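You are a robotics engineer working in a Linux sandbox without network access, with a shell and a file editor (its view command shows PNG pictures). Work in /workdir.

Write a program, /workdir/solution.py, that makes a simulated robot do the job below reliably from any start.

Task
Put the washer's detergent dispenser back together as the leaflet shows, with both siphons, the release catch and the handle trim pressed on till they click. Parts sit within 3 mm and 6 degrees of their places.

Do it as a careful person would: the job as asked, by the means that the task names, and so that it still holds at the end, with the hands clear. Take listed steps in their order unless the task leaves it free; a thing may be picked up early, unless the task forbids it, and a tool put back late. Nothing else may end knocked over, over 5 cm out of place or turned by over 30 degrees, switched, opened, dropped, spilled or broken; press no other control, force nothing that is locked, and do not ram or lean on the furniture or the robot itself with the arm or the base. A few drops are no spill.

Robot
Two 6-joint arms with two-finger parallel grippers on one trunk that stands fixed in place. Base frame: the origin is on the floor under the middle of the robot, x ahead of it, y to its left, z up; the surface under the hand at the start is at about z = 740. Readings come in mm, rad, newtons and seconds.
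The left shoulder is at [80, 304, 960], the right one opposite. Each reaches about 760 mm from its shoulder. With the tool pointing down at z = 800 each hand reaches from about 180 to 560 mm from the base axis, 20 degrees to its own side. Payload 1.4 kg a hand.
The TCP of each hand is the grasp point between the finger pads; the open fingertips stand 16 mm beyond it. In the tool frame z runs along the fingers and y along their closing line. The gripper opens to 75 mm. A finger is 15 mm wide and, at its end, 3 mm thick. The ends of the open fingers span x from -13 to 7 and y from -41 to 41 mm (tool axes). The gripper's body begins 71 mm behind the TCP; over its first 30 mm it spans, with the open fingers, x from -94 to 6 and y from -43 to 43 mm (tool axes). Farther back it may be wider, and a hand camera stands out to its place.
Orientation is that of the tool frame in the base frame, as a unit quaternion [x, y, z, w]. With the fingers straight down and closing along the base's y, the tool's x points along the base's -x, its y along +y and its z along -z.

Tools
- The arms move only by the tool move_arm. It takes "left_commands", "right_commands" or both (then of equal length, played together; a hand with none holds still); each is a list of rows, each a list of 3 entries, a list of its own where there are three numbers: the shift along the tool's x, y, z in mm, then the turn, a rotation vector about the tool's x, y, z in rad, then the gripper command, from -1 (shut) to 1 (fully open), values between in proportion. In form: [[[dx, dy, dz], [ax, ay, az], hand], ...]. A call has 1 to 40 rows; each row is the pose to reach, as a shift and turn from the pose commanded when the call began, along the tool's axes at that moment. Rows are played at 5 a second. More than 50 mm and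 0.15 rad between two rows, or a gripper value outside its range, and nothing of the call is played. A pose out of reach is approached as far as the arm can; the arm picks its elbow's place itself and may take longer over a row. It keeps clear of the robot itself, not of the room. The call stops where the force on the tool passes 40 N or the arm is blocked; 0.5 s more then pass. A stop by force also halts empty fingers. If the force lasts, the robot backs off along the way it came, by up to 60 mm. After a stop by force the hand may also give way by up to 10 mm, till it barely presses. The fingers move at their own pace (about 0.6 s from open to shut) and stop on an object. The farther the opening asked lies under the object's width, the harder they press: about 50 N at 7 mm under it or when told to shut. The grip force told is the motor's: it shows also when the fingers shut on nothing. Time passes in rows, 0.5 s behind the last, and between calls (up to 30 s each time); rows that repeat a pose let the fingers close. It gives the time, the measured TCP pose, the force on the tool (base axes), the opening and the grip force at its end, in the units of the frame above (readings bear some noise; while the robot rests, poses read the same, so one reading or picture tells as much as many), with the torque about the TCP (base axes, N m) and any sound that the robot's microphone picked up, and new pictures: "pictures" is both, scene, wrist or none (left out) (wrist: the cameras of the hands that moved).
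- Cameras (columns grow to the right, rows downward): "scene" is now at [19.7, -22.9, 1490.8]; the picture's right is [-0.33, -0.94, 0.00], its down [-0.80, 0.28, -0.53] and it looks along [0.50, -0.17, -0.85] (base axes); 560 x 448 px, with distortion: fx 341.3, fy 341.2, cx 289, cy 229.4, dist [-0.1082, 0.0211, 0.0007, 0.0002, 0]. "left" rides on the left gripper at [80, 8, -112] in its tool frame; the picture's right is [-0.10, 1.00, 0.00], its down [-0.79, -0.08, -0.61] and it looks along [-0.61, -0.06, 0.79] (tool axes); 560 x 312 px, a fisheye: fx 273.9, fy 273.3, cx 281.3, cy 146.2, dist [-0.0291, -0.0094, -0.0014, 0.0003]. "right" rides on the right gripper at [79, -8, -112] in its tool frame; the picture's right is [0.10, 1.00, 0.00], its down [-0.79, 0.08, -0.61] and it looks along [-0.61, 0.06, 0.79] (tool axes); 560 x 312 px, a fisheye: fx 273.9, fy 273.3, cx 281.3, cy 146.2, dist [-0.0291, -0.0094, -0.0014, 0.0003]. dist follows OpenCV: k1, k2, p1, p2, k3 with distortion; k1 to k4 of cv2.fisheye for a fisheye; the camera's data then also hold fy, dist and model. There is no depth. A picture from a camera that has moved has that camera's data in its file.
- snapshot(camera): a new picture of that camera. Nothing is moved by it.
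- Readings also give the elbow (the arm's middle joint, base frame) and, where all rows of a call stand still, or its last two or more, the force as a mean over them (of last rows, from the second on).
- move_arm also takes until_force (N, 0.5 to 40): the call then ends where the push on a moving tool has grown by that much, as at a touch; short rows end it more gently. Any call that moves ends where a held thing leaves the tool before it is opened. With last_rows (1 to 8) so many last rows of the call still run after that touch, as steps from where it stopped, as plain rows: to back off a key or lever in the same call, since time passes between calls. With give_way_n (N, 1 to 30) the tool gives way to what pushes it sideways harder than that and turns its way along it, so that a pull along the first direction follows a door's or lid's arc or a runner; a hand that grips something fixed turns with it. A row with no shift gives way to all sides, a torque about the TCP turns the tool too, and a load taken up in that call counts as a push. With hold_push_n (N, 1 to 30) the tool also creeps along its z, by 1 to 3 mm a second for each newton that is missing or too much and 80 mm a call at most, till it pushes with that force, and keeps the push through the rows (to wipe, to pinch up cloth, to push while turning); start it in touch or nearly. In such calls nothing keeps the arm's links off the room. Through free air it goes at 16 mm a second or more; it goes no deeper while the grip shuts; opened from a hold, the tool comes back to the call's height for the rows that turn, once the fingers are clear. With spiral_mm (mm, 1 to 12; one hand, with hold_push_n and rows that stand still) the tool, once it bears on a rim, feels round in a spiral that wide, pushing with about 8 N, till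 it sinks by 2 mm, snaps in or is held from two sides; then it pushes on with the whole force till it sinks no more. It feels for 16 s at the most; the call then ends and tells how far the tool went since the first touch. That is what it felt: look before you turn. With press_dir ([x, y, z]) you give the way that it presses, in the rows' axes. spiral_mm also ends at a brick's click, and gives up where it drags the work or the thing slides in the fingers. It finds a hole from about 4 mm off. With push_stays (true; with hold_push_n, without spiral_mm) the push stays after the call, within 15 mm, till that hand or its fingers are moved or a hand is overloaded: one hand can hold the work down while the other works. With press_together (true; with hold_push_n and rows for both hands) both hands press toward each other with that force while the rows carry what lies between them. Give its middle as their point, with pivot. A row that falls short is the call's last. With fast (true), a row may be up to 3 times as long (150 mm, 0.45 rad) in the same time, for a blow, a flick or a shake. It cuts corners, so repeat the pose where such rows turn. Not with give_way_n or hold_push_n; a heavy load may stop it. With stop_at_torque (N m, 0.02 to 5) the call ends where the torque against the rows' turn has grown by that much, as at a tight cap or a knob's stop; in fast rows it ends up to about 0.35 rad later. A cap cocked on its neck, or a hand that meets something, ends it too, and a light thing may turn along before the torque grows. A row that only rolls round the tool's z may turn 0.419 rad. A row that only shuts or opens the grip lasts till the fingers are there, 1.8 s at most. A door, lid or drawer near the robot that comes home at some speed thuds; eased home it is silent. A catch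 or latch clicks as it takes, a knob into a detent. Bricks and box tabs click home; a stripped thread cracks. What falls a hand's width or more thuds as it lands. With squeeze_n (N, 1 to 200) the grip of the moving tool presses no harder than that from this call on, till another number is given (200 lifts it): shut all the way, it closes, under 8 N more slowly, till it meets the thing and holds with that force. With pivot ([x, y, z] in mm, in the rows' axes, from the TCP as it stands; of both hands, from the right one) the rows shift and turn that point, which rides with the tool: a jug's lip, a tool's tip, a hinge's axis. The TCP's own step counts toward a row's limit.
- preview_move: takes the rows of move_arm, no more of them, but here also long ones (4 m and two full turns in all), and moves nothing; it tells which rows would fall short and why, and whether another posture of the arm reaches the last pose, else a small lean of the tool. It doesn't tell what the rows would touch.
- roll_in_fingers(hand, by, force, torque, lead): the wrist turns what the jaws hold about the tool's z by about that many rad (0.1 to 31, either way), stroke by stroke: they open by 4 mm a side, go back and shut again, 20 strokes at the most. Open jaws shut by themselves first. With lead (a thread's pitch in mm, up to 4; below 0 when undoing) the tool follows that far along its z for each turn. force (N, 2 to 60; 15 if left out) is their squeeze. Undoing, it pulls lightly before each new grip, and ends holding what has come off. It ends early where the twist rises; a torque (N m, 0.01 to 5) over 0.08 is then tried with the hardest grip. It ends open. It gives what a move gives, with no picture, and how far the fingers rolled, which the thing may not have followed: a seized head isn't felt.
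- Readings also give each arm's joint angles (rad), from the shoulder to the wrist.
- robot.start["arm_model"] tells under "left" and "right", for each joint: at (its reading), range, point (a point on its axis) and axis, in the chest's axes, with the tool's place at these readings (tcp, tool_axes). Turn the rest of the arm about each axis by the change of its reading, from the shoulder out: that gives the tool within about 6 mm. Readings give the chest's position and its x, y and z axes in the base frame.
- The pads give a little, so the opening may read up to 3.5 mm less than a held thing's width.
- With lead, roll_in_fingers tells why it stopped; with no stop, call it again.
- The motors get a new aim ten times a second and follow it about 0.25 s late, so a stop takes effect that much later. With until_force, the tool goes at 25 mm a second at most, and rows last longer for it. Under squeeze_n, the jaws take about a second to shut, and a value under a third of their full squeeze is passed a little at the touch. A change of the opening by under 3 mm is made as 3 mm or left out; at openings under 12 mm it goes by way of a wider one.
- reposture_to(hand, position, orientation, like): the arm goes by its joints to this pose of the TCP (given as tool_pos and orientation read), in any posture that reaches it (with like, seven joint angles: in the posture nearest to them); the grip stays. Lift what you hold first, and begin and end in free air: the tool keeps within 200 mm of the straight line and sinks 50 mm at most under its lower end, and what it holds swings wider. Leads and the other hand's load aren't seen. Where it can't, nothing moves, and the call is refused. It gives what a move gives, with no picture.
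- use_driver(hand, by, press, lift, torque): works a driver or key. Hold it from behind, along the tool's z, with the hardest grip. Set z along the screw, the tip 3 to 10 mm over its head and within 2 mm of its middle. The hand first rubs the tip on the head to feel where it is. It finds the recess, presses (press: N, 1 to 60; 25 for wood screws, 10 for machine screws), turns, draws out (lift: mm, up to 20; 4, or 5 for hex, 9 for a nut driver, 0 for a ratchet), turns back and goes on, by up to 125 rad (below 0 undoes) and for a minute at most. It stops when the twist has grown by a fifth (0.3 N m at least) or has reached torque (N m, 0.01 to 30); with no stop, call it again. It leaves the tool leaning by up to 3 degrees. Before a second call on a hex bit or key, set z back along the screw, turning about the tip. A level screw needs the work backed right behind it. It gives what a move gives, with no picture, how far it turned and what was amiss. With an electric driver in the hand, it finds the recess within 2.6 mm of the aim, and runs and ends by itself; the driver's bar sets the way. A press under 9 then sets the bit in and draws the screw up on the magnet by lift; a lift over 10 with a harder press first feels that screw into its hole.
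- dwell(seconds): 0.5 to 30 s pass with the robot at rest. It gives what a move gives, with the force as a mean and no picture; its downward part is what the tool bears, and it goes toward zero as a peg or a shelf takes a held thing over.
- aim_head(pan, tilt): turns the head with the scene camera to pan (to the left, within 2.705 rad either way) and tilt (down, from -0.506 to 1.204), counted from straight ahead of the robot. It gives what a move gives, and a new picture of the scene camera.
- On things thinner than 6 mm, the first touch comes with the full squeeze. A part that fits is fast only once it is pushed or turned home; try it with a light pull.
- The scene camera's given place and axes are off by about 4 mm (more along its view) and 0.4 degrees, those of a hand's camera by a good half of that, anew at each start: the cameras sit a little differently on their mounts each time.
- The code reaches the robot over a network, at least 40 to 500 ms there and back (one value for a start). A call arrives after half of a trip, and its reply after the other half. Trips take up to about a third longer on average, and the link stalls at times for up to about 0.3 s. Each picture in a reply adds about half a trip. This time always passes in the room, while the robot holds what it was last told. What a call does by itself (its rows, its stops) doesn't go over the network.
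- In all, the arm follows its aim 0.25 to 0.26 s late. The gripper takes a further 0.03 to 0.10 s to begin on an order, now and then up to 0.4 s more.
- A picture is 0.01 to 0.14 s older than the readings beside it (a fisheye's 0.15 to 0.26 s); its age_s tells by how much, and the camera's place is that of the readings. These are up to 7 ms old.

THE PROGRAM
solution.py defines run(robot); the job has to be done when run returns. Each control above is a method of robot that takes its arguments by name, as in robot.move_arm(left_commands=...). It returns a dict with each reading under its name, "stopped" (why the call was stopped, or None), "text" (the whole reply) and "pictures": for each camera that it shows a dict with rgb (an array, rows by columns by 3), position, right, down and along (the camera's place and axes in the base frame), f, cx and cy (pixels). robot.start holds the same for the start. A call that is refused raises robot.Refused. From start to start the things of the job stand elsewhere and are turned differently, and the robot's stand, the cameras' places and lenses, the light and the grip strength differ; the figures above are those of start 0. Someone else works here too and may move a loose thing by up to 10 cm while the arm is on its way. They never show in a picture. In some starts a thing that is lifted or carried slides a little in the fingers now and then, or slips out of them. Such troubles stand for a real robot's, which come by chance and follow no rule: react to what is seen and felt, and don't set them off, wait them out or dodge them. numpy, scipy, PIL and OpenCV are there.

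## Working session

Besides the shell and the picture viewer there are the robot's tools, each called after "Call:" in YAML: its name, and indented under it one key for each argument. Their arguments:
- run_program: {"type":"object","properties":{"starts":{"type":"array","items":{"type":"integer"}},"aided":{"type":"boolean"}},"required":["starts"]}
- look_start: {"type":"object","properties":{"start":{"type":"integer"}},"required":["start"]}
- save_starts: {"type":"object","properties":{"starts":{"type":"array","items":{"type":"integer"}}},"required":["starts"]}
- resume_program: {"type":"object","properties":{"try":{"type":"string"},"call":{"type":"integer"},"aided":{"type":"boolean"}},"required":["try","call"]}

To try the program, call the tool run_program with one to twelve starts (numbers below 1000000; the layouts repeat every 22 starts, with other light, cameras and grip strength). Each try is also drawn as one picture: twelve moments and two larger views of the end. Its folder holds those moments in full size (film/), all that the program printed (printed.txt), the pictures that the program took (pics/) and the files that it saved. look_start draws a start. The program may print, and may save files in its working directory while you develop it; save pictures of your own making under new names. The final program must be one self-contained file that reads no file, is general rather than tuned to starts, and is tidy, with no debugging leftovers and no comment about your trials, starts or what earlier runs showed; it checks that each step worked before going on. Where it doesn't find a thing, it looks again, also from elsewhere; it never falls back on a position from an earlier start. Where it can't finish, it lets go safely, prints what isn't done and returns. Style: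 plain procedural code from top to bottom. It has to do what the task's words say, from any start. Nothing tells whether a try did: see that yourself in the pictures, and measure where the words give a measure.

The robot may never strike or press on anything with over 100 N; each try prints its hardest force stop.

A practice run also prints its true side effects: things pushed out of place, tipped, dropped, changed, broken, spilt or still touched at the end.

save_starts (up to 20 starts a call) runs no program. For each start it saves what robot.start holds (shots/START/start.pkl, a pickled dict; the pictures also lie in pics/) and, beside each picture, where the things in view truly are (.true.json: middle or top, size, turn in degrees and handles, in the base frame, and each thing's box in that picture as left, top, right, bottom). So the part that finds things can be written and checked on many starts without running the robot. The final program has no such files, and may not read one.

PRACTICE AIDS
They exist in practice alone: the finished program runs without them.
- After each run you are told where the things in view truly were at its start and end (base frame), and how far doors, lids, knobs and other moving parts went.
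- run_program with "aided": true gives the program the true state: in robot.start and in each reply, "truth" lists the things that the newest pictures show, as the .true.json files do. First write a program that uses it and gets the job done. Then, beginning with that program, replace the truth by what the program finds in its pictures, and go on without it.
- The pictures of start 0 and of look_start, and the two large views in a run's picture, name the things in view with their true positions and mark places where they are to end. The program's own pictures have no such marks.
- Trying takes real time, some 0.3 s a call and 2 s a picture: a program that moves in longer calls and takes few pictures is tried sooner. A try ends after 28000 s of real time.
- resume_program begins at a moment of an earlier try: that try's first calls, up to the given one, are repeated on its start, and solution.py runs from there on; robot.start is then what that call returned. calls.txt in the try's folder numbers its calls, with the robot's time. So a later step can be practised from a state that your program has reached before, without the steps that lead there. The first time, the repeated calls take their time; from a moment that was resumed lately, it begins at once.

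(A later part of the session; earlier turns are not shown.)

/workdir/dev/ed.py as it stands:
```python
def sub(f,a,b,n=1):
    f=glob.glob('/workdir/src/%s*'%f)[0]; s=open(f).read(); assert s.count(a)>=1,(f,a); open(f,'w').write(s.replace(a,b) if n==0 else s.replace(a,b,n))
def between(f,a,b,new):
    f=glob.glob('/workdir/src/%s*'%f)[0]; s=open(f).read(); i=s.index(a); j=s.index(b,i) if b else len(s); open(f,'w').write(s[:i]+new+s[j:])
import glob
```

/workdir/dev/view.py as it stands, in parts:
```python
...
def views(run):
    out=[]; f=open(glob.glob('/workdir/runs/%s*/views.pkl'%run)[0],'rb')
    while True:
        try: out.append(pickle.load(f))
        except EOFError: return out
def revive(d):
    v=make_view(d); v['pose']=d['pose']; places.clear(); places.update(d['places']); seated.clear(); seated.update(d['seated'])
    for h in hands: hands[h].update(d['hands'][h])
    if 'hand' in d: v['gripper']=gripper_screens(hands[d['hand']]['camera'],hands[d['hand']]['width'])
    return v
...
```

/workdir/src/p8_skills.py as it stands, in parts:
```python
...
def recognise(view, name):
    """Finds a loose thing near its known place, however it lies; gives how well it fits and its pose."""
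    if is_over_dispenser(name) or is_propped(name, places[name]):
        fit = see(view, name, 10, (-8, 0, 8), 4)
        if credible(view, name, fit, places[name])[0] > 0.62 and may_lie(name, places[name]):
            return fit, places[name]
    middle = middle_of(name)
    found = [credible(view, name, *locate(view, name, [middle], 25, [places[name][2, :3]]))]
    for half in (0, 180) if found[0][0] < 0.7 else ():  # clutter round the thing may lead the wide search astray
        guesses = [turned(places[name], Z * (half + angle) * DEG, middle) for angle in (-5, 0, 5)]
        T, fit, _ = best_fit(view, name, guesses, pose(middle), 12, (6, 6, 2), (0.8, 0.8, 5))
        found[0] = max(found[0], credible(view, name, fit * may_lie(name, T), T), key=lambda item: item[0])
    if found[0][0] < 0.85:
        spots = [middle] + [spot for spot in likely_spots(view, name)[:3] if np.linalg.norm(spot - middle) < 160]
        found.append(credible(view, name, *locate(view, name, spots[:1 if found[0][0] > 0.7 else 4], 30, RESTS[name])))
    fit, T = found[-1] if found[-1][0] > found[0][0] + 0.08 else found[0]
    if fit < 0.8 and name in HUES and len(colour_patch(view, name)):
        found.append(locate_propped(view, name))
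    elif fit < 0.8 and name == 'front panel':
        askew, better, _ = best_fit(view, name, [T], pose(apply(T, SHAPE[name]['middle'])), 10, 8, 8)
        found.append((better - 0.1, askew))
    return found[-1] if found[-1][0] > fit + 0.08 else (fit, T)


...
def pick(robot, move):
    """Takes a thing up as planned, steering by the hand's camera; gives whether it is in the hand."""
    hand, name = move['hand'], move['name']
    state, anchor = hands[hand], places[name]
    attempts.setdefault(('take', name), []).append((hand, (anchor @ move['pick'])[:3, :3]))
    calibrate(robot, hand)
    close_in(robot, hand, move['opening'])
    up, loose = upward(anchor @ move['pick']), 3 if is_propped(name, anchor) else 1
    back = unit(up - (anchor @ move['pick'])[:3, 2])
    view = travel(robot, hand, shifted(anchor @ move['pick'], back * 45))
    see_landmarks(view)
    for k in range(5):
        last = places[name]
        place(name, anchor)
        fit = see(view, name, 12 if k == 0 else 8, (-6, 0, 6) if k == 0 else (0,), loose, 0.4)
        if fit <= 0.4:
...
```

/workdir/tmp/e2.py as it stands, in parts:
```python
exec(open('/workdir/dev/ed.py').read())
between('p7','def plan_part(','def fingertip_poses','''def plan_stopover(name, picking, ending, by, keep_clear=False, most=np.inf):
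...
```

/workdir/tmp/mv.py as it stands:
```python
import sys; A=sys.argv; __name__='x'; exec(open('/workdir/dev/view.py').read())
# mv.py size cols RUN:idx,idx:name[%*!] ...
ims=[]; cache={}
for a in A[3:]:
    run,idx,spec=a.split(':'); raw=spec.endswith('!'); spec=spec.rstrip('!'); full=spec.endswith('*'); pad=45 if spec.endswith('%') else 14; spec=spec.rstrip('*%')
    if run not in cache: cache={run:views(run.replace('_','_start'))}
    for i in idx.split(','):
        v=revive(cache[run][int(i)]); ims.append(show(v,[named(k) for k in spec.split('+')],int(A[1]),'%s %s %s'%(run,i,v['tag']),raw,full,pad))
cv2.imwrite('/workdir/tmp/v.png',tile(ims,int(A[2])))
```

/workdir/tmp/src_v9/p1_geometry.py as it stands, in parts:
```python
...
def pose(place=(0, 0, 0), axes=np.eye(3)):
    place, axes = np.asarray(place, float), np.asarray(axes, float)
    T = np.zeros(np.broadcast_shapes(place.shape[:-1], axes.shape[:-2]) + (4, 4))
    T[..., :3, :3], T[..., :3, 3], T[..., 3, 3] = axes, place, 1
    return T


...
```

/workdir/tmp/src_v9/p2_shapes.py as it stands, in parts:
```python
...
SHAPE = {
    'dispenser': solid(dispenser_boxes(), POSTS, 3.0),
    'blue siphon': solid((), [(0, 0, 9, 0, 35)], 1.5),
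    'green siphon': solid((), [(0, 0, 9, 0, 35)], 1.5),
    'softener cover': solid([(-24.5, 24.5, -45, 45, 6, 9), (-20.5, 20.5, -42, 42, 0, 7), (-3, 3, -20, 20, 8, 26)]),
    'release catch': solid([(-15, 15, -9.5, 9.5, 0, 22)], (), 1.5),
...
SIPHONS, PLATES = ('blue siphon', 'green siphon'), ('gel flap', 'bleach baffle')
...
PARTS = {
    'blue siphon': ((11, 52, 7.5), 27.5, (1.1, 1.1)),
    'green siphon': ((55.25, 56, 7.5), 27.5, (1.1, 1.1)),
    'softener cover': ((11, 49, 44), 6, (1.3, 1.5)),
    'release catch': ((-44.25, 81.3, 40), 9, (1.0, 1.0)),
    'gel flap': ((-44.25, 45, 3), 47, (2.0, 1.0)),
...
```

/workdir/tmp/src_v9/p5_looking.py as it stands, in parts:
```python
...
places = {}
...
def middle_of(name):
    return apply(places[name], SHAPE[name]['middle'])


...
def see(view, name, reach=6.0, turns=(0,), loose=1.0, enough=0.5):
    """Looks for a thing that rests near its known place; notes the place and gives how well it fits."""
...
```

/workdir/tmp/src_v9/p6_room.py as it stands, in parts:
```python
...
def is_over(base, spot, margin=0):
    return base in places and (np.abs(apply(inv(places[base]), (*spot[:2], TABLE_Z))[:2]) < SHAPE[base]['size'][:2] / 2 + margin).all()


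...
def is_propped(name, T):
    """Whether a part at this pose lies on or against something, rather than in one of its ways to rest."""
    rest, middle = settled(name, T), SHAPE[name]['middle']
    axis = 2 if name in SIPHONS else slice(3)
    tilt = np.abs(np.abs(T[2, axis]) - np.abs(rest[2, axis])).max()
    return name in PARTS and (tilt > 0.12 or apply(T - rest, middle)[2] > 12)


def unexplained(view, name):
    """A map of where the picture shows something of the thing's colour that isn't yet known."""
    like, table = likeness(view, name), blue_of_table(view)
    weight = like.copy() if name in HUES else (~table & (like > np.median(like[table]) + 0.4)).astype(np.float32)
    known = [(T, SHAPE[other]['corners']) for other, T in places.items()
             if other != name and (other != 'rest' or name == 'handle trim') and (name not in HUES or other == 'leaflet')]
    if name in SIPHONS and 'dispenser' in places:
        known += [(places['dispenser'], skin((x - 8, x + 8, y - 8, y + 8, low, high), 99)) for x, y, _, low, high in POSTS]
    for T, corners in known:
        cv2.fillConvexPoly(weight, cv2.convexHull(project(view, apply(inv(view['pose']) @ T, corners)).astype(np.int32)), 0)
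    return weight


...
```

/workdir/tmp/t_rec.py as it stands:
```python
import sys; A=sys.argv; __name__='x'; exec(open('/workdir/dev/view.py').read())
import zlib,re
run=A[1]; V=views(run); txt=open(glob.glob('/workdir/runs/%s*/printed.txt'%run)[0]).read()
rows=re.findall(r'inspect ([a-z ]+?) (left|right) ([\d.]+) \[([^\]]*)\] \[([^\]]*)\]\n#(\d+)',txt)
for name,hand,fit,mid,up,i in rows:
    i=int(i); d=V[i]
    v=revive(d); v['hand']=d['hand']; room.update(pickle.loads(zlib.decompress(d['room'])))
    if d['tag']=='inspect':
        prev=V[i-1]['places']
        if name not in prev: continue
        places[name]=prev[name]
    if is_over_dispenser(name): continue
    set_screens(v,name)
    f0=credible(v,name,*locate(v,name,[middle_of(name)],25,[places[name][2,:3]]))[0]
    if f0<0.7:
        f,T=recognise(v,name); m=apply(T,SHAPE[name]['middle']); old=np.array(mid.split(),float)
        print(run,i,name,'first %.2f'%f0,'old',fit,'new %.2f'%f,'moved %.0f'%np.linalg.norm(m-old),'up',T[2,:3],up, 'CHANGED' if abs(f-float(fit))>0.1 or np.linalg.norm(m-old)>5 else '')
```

```bash
cd /workdir && grep -n "front panel" runs/038_start311/printed.txt | sed -n 1,22p | cut -c1-150; python tmp/mv.py 400 4 "038_311:125,128,129,131,136:front panel%" "038_320:113,114:front panel%" "039_345:118:front panel%"
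```

```text
3:room front panel 0.92 [557.8 317.3 776.5]
214:inspect front panel left 0.40 [583.3 318.7 776.4] [0. 0. 1.]
215:#125 inspect front panel left 0.76 [560.3 320.  776.6] [-0. -0.  1.]
216:#126 plan front panel 0.6 left w16+24 lean -10->-10 skew 0 roll -108->49 m 0.16 0.56 to SEAT up [0. 0. 1.] yaw -72 gap 9
218:#127 inspect front panel left 0.25 [579.8 317.1 776.7] [-0.  0.  1.]
219:#128 inspect front panel left 0.61 [562.2 319.2 777.1] [-0. -0.  1.]
220:#129 room front panel 0.95 [553.3 314.8 776.5]
221:#130 inspect front panel left 0.53 [569.9 306.9 778. ] [ 0. -0.  1.]
222:#131 inspect front panel left 0.80 [572.  314.4 782.3] [0. 0. 1.]
223:#132 plan front panel 0.7 left w16+24 lean 9->9 skew 0 roll 64->59 m 0.29 0.85 to SEAT up [0. 0. 1.] yaw -72 gap 9
225:#133 inspect front panel left 0.77 [559.9 320.2 776.9] [-0. -0.  1.]
226:#134 plan front panel 1.7 left w16+24 lean -10->-10 skew 0 roll -109->49 m 0.15 0.56 to SEAT up [0. 0. 1.] yaw -72 gap 9
228:#135 inspect front panel left 0.24 [580.5 316.5 777. ] [-0.  0.  1.]
229:#136 inspect front panel left 0.81 [564.3 320.9 779.2] [-0. -0.  1.]
230:#137 plan front panel 2.5 left w16+24 lean 40->40 skew 0 roll 67->-90 m 0.68 0.48 to [334. 225.] up [0. 0. 1.] yaw 0 gap 24
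242:#143 inspect front panel left 0.86 [343.4 223.7 777.4] [-0. -0.  1.]
243:#144 plan front panel 0.2 left w16+24 lean 0->0 skew 0 roll 96->53 m 0.37 0.71 to SEAT up [0. 0. 1.] yaw -72 gap 9
249:inspect front panel left 0.81 [337.5 224.2 777.3] [ 0. -0.  1.]
250:#148 plan front panel 0.7 left w16+24 lean -9->-9 skew 0 roll -60->-110 m 0.82 0.13 to SEAT up [0. 0. 1.] yaw -72 gap 9
262:#157   home? front panel 0.82 [-0.6 -1.  -0.2][0.  0.  0.2]
263:#158 SEATED front panel clicked False t=1014
```

View /workdir/tmp/v.png

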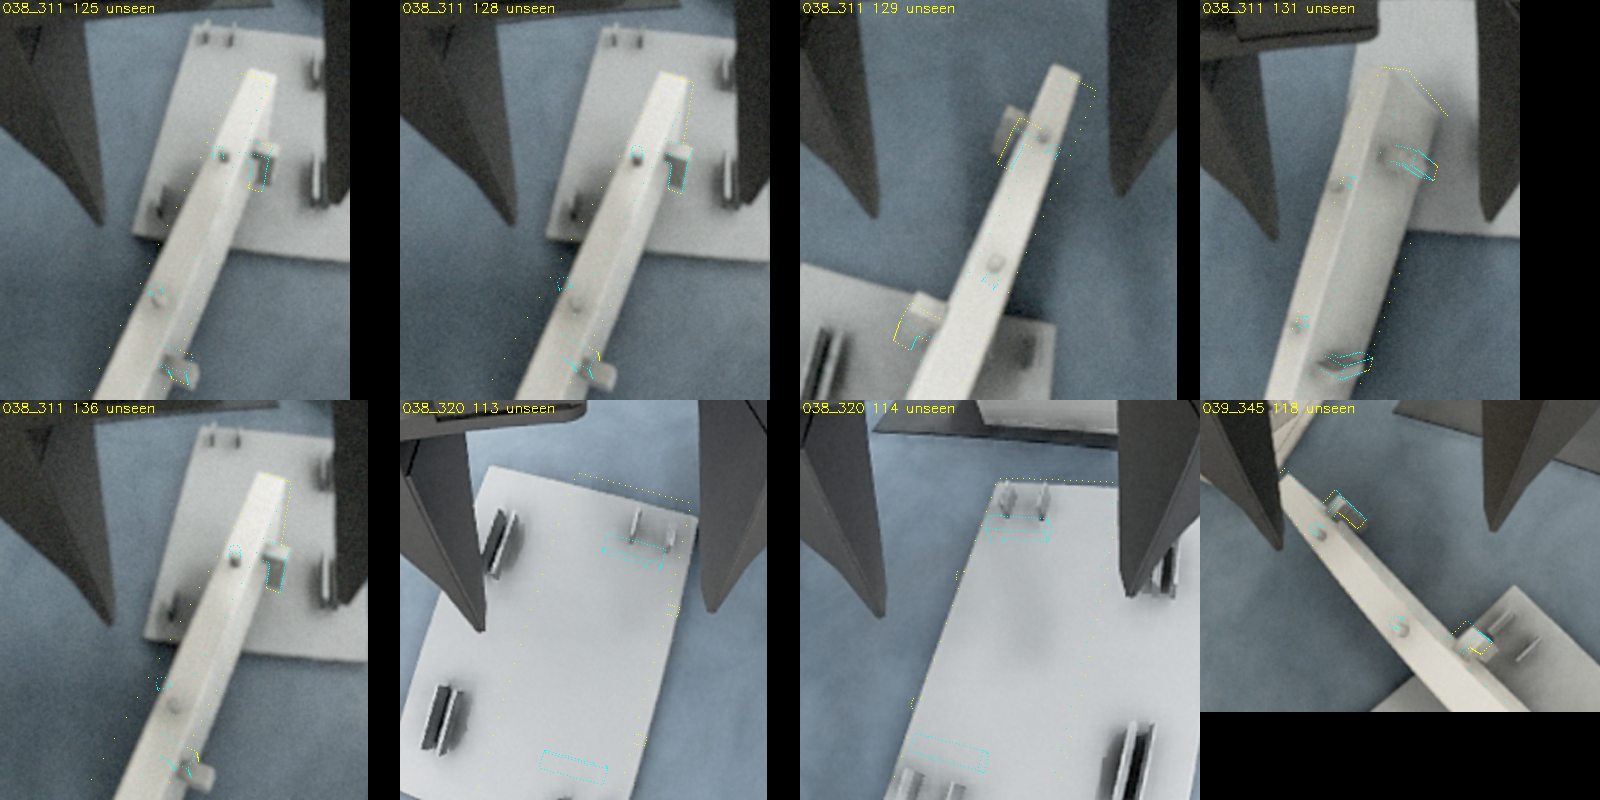

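```bash
cd /workdir && cat > tmp/e3.py <<'EOF'
exec(open('/workdir/dev/ed.py').read())
sub('p6','''def unexplained(view''','''def looseness(name):
    """How many times less sure than on the bare table a thing's height and tilt are: it may have one end on the slotted rest."""
    by_rest = name in PARTS and name not in PLATES and is_over('rest', middle_of(name), SHAPE[name]['size'].max() / 2)
    return 3 if by_rest or is_propped(name, places[name]) else 1


def unexplained(view''')
sub('p8',"3 if is_propped(name, anchor) else 1","looseness(name)")
sub('p8',"pose(middle), 12, (6, 6, 2), (0.8, 0.8, 5))","pose(middle), 12, (6, 6, 2 * loose), (0.8 * loose, 0.8 * loose, 5))")
sub('p8',"    middle = middle_of(name)\n    found = [credible","    middle, loose = middle_of(name), looseness(name)\n    found = [credible")
EOF
python tmp/e3.py; for r in 038_start311 039_start345 046_start371 038_start320; do python tmp/t_rec.py $r | grep panel | cut -c1-150; done
cat > tmp/t_p.py <<'EOF'
import sys; A=sys.argv; __name__='x'; exec(open('/workdir/dev/view.py').read())
V=views('038_start311'); n='front panel'
for i in (127,133,135,138,139,140):
    for loose in (1,3):
        v=revive(V[i]); f=see(v,n,12,(-6,0,6),loose,0.4); print(i,V[i]['tag'],loose,'%.2f'%f,middle_of(n),places[n][2,:3],end=' | ')
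    print()
EOF
python tmp/t_p.py
```

```text
038_start311 125 front panel first 0.40 old 0.40 new 0.49 moved 25 up [-0.01 -0.01  1.  ] 0. 0. 1. CHANGED
038_start311 128 front panel first 0.25 old 0.25 new 0.52 moved 21 up [ 0.   -0.03  1.  ] -0.  0.  1. CHANGED
038_start311 129 front panel first 0.61 old 0.61 new 0.73 moved 5 up [-0.04 -0.03  1.  ] -0. -0.  1. CHANGED
038_start311 131 front panel first 0.53 old 0.53 new 0.72 moved 18 up [-0.03 -0.02  1.  ]  0. -0.  1. CHANGED
038_start311 132 front panel first 0.67 old 0.80 new 0.89 moved 3 up [0.05 0.02 1.  ] 0. 0. 1. 
038_start311 136 front panel first 0.24 old 0.24 new 0.48 moved 22 up [-0.01 -0.    1.  ] -0.  0.  1. CHANGED
039_start345 118 front panel first 0.35 old 0.53 new 0.62 moved 104 up [0.03 0.01 1.  ]  0. -1. -0. CHANGED
046_start371 135 front panel first 0.26 old 0.37 new 0.73 moved 35 up [-0.02 -0.04  1.  ]  0. -1. -0. CHANGED
046_start371 136 front panel first 0.49 old 0.49 new 0.78 moved 4 up [-0.   -0.02  1.  ]  0. -0.  1. CHANGED
046_start371 138 front panel first 0.56 old 0.56 new 0.92 moved 12 up [ 0.01 -0.01  1.  ] -0.  0.  1. CHANGED
046_start371 139 front panel first 0.30 old 0.44 new 0.72 moved 144 up [-0.01 -0.03  1.  ] -0. -1. -0. CHANGED
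046_start371 141 front panel first 0.48 old 0.48 new 0.48 moved 0 up [-0.  1.  0.] -0.  1.  0. 
046_start371 142 front panel first 0.41 old 0.41 new 0.48 moved 19 up [-0.01  1.    0.02] -0.  1.  0. CHANGED
046_start371 144 front panel first 0.23 old 0.48 new 0.48 moved 0 up [-0. -1.  0.] -0. -1.  0. 
046_start371 145 front panel first 0.48 old 0.48 new 0.83 moved 50 up [0.   0.01 1.  ] -0.  1. -0. CHANGED
038_start320 113 front panel first 0.07 old 0.50 new 0.49 moved 37 up [-0.01  1.    0.01] -0. -1. -0. CHANGED
038_start320 114 front panel first 0.44 old 0.55 new 0.60 moved 18 up [0.01 1.   0.  ]  0. -1.  0. CHANGED
127 pick 1 0.65 [557.67 316.32 780.34] [-0.01 -0.01  1.  ] | 127 pick 3 0.83 [558.49 316.59 782.65] [-0.02 -0.03  1.  ] | 
133 pick 1 0.26 [571.96 314.35 776.5 ] [0. 0. 1.] | 133 pick 3 0.27 [571.96 314.35 776.5 ] [0. 0. 1.] | 
135 pick 1 0.65 [557.75 315.04 780.44] [-0.01 -0.01  1.  ] | 135 pick 3 0.82 [558.56 315.55 782.84] [-0.02 -0.02  1.  ] | 
138 pick 1 0.80 [562.76 325.78 777.77] [-0.02 -0.    1.  ] | 138 pick 3 0.91 [560.21 320.43 781.5 ] [-0.04 -0.03  1.  ] | 
139 pick 1 0.53 [560.54 321.29 778.61] [ 0.01 -0.01  1.  ] | 139 pick 3 0.53 [556.96 315.56 782.15] [-0.01 -0.02  1.  ] | 
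140 pick 1 0.38 [561.2  321.82 777.55] [ 0.01 -0.    1.  ] | 140 pick 3 0.44 [562.1  312.96 774.67] [0.   0.01 1.  ] | 
```

```bash
cd /workdir && ls && ls src dev tmp | head -120 && cat dev/build.sh && wc -l src/*.py
```

```text
dev
pics
runs
shots
solution.py
src
start0
tmp
dev:
base.py
build.sh
chk.py
crop.py
drop.py
e1.py
e2.py
e3.py
e4.py
e5.py
ed.py
endpose.py
eng0.py
layouts.py
lint.py
log.py
mont.py
off.py
r1.py
r2.py
r3.py
r4.py
r5.py
r6.py
resume.py
sum.py
view.py
vis0.py
x0.py
x1.py
x2.py
x3.py
x4.py
x5.py
x7.py
x8.py
y1.py
y2.py
y3.py

src:
p1_geometry.py
p2_shapes.py
p3_vision.py
p4_moves.py
p5_looking.py
p6_room.py
p7_planning.py
p8_skills.py
p9_run.py

tmp:
a.png
b.png
b1.py
c1.py
c2.py
d1.py
d2.py
e.py
e1.py
e2.py
e3.py
e4.py
e5.py
end038.txt
end039.txt
f1.py
f2.py
f3.py
f4.py
f5.py
f6.py
final_v7.py
final_v8.py
fit_011_start12.pkl
fit_011_start2.pkl
g1.py
g10.py
g2.py
g3.py
g4.py
g5.py
g6.py
g7.py
g8.py
g9.py
h1.py
h2.py
h3.py
h4.py
k.py
k1.py
k2.py
k3.py
k4.py
k5.py
keep.pkl
layouts.png
layouts_.py
m0.png
m1.png
m1.py
m2.png
m2.py
m3.png
mk_layouts.py
mv.py
o.txt
o1.txt
o2.txt
p1.py
p9.py
pa.txt
pb.txt
plans.txt
poses1.pkl
poses2.pkl
pv.py
#!/bin/bash
# dev build (with logging); "final" strips the DEV lines
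cd /workdir
if [ "$1" = final ]; then cat src/p*.py | grep -v '# DEV$' > solution.py; else cat src/p*.py dev/log.py "$@" > solution.py; fi
python -c "import ast;ast.parse(open('solution.py').read())"; python -m pyflakes solution.py 2>/dev/null | head; wc -l solution.py
   121 src/p1_geometry.py
   147 src/p2_shapes.py
   251 src/p3_vision.py
   129 src/p4_moves.py
   188 src/p5_looking.py
   251 src/p6_room.py
   436 src/p7_planning.py
   646 src/p8_skills.py
   141 src/p9_run.py
  2310 total
```

```bash
cd /workdir && rm -rf tmp/src_v10 && cp -r src tmp/src_v10 && dev/build.sh && cat src/p9_run.py && cat dev/log.py && cat dev/sum.py
```

```text
2341 solution.py
# ---------------------------------------------------------------- the job

THINGS = ['leaflet', 'dispenser', 'front panel', 'rest', 'gel flap', 'bleach baffle', 'softener cover', 'release catch',
          'blue siphon', 'green siphon', 'handle trim']
LEAFLET_STEPS = [SIPHONS, ['softener cover'], ['release catch'], PLATES, ['front panel'], ['handle trim']]
TRIM_ON_SIDE = 14.1  # the fingers shut farther than this only on the trim's height, not on its width


def carry_out(robot, move):
    """Picks a thing up and puts it down or in, as planned."""
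    globals()['MOVE'] = move  # DEV
    hand, name = move['hand'], move['name']
    if not pick(robot, move):
        return
    if 'sweep' in move:
        sweep(robot, hand, move['goal'], *move['sweep'])
        return
    if name == 'handle trim' and (hands[hand]['width'] < TRIM_ON_SIDE or len(attempts.get(('seat', name), ())) > 1):
        roll_trim(robot, hand)
        return
    if not move['home']:
        put_down(robot, hand, move['goal'], move['gap'])
        return
    attempts.setdefault(('seat', name), []).append((hand, (places['dispenser'] @ move['goal'] @ move['held'])[:3, :3]))
    if not insert(robot, hand, move['goal']):
        LOG('PUT BACK', name)  # DEV
        put_down(robot, hand, *plan_laying_by(hand))
    elif make_fast(robot, hand, move['goal'], move['gap']):
        del attempts['seat', name]
        seated[name] = move['goal']
        place('dispenser', places['dispenser'])
        LOG('SEATED', name, 'clicked', heard['click'], 't=%.0f' % NOW[0])  # DEV


def move_aside(robot, name, cells_wanted, body):
    move = plan_part(name, body, cells_wanted) if find(robot, name) else None
    if move:
        carry_out(robot, move)
    return move is not None


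def arrange_dispenser(robot, worth):
    """Stands the dispenser where the hands can best work on it, if that is worth so much; gives whether anything was moved."""
    moved = False
    for _ in range(8):
        move = plan_dispenser(worth) if 'dispenser' in places else None
        if move is None:
            break
        site = ground_under(apply(move['goal'], DISPENSER_GROUND))
        in_way = [name for name in in_the_way(site) if not is_over_dispenser(name)]
        if not in_way:
            carry_out(robot, move)
            find(robot, 'dispenser')
            worth = max(worth, 1.5)
        elif not move_aside(robot, in_way[0], site, move['goal']):
            break
        moved = True
    return moved


def draw_nearer(robot, name):
    """Works at getting a part that is hard to take to a better place; gives whether there was a way to try."""
    move = plan_raking(name) if is_far_out(name) and find(robot, 'front panel') else None
    if move:
        carry_out(robot, move)
    return move is not None or drag(robot, name)


def fit_part(robot, name):
    """Brings a part home, making room first where it has to; gives whether it is home."""
    for attempt in range(24):
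        if name in seated or not ('dispenser' in places or find(robot, 'dispenser')) or not find(robot, name):
            break
        if attempt % 4 < 3 and draw_nearer(robot, name):
            continue
        move = plan_part(name, places['dispenser'])
        if move:
            carry_out(robot, move)
            continue
        needed = room_to_take_plates()
        in_way = [other for other in in_the_way(needed) if other not in PLATES] if name in PLATES else []
        made_room = move_aside(robot, in_way[0], needed, places['dispenser']) if in_way else arrange_dispenser(robot, 5)
        if not (made_room or draw_nearer(robot, name)):
            break
    return name in seated


def fit_step(robot, names):
    """Does one step of the leaflet, in which a part that can't be had yet waits for the other; gives whether it is done."""
    return any([fit_part(robot, name) for name in names]) and all(fit_part(robot, name) for name in names)


def check_all(robot):
    """Looks whether the cover and the plates have stayed on their seats; those that haven't count as loose again."""
    hand = min(hands, key=lambda hand: np.linalg.norm(middle_of('dispenser') - arm_base(hand)))
    poses, _, cost = viewpoints(hand, middle_of('dispenser'), 215, ['dispenser', *PARTS])
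    for name in [name for name in seated if name in HUES and name not in CLICKING and len(poses)]:
        if not sits_home(robot, hand, look_from(robot, hand, poses[cost.argmin()]), name, seated[name]):
            del seated[name]


def clear_hands(robot):
    """Puts down whatever is still held and parks both arms."""
    for hand, state in hands.items():
        if state['load']:
            put_down(robot, hand, *plan_laying_by(hand))
    for hand in hands:
        park(robot, hand)


def assemble(robot):
    clear_hands(robot)
    survey(robot, [name for name in THINGS if name not in places])
    if 'dispenser' in places and not seated:
        arrange_dispenser(robot, 0)
    if all(fit_step(robot, names) for names in LEAFLET_STEPS):
        check_all(robot)
        for name in PARTS:
            fit_part(robot, name)


def report(robot):
    undone = [name for name in PARTS if name not in seated]
    print('Not fitted: ' + ', '.join(undone) if undone else 'All parts are fitted.')
    if 'dispenser' in places:
        x, y, _ = middle_of('dispenser')
        if not see_dispenser(make_view(robot.aim_head(pan=np.arctan2(y, x), tilt=0.98)['pictures']['scene']), 14):
            print('With the hands clear, the dispenser is not seen where it was left.')


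def run(robot):
    wake(robot)
    for stage in (assemble, clear_hands, report):
        for _ in range(3):
            try:
                stage(robot)
                break
            except Exception as trouble:
                import traceback; LOG('CRASH', traceback.format_exc())  # DEV
                print('A step could not be taken:', repr(trouble))
    LOG('t=%.0f' % NOW[0], '\n' + '.' * 2500)  # DEV
import pickle,time
np.set_printoptions(precision=1,suppress=True,linewidth=170)
def LOG(*a): print(*a,flush=True)
def fmt(T): e=to_step(T); return '%s%s'%(e[:3].round(1),(e[3:]/DEG).round(1))
def lean_of(T): return np.degrees(np.arccos(np.clip(-T[2,2],-1,1)))*(1 if T[2,0]<=0 else -1)
def describe(m):
    if m is None: return 'NO MOVE'
    n=m['name']; a=places[n]@m['pick']; g=(places['dispenser']@m['goal'] if m['home'] else m['goal']); b=g@m['held']
    return '%s w%d+%d lean %d->%d skew %d roll %d->%d m %.2f %.2f to %s up %s yaw %d gap %d'%(m['hand'],m['width'],m['opening']-m['width'],lean_of(a),lean_of(b),np.degrees(np.linalg.norm(to_step(inv(m['pick'])@m['held'])[3:])),
        joints_for(m['hand'],a)[0][5]/DEG,joints_for(m['hand'],b)[0][5]/DEG,joints_for(m['hand'],a)[1],joints_for(m['hand'],b)[1],'SEAT' if m['home'] else g[:2,3].round(),g[2,:3].round(),np.degrees(np.arctan2(g[1,1],g[0,1])),m['gap'])
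SHOTS=[]; TRUTH=[]; NOW=[0]
def SAID(hand,r):
    keep=[l for l in r['text'].split('\n') if l and not l.startswith(('left_','right_','chest','head pan','time:','left joints','right joints','Picture','picture'))]
    t=' | '.join(keep).replace('the force on the tool changed by as much as was asked; the commanded pose now lies on the row\'s line, as far along as the tool got','touch')
    if r['stopped'] or 'click' in t or 'heard' in t or 'reach' in t: print('   >>',t[:260],np.array(r[hand+'_force']),'t=%.0f'%r['time'],flush=True)
    NOW[0]=r['time']
    with open('calls.pkl','ab') as f: pickle.dump(dict(hand=hand,time=r['time'],aim=globals().get('SENT'),read=hands[hand]['read'],force=r[hand+'_force'],torque=r[hand+'_ft_torque'],width=hands[hand]['width'],load=hands[hand]['load']),f)
    if r.get('truth'): TRUTH[:]=r['truth']
def SHOW(view,tag):
    import zlib,copy
    d={k:v for k,v in view.items() if k not in('maps','log','colour','screens','gripper')}
    d.update(tag=tag,places=places,truth=TRUTH,hands=hands,seated=seated,landmarks=landmarks,doubt=doubt,time=NOW[0],room=zlib.compress(pickle.dumps(room),1),move=globals().get('MOVE'))
    with open('views.pkl','ab') as f: pickle.dump(d,f)
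    print('#%d'%len(SHOTS),end=' '); SHOTS.append(tag)
def restore(robot):
    import zlib,base64
    d=pickle.loads(zlib.decompress(base64.b64decode(STATE)))
    places.update(d['places']); seated.update(d['seated'])
    for h in hands: hands[h].update(d['hands'][h])
    landmarks.update(d['landmarks']); doubt[:]=d['doubt']; room.update(pickle.loads(zlib.decompress(d['room'])))
    note(robot.start); return d.get('move')
"""sum.py RUN : one line per start"""
import sys,glob,re
for d in sorted(glob.glob('/workdir/runs/%s_*'%sys.argv[1]),key=lambda d:int(d.split('start')[-1])):
    s=int(d.split('start')[-1]); out=[]; taps=0; top=0; F=0
    for l in open(d+'/printed.txt',errors='replace'):
        l=re.sub(r'^(#\d+ )+','',l).strip()
        if l.startswith('tap'): taps+=1
        if l.startswith('press'):
            m=re.search(r'\[(.*?)\]',l); F=float(m.group(1).split()[2])
        if l.startswith('SEATED'): out.append('%s:%d%s'%(l.split()[1][:2]+l.split()[2][0],taps,'@%.0f'%F if 'True' in l else '')); taps=0; F=0
        elif l.startswith('PUT BACK'): out.append('BACK(%d)'%taps); taps=0
        elif l.startswith('LOST'): out.append('LOST')
        elif 'NO MOVE' in l: out.append('NOMOVE')
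        elif l.startswith('SLID'): out.append('slid')
        elif l.startswith('slid?'):
            a=l.split()
            pass
        elif l.startswith('>>') and 'stopped' in l: out.append('STOP' if 'blocked' not in l else 'blk')
        elif l.startswith('>>') and 'reach' in l: out.append('rch')
        elif l.startswith('>>') and 'heard' in l and 'snap' not in l: out.append(l.split('heard:')[1].split()[0])
        elif l.startswith('plan drag'): out.append('DRAG')
        elif l.startswith('SQUARE'): out.append('SQ')
        elif l.startswith('tight'): out.append('tight')
        elif l.startswith(('Not fitted','All parts','The disp','With the hands','CRASH','Traceback','t=')): out.append(l[:28])
    print(s,'L%d'%(s%22),*out)
```

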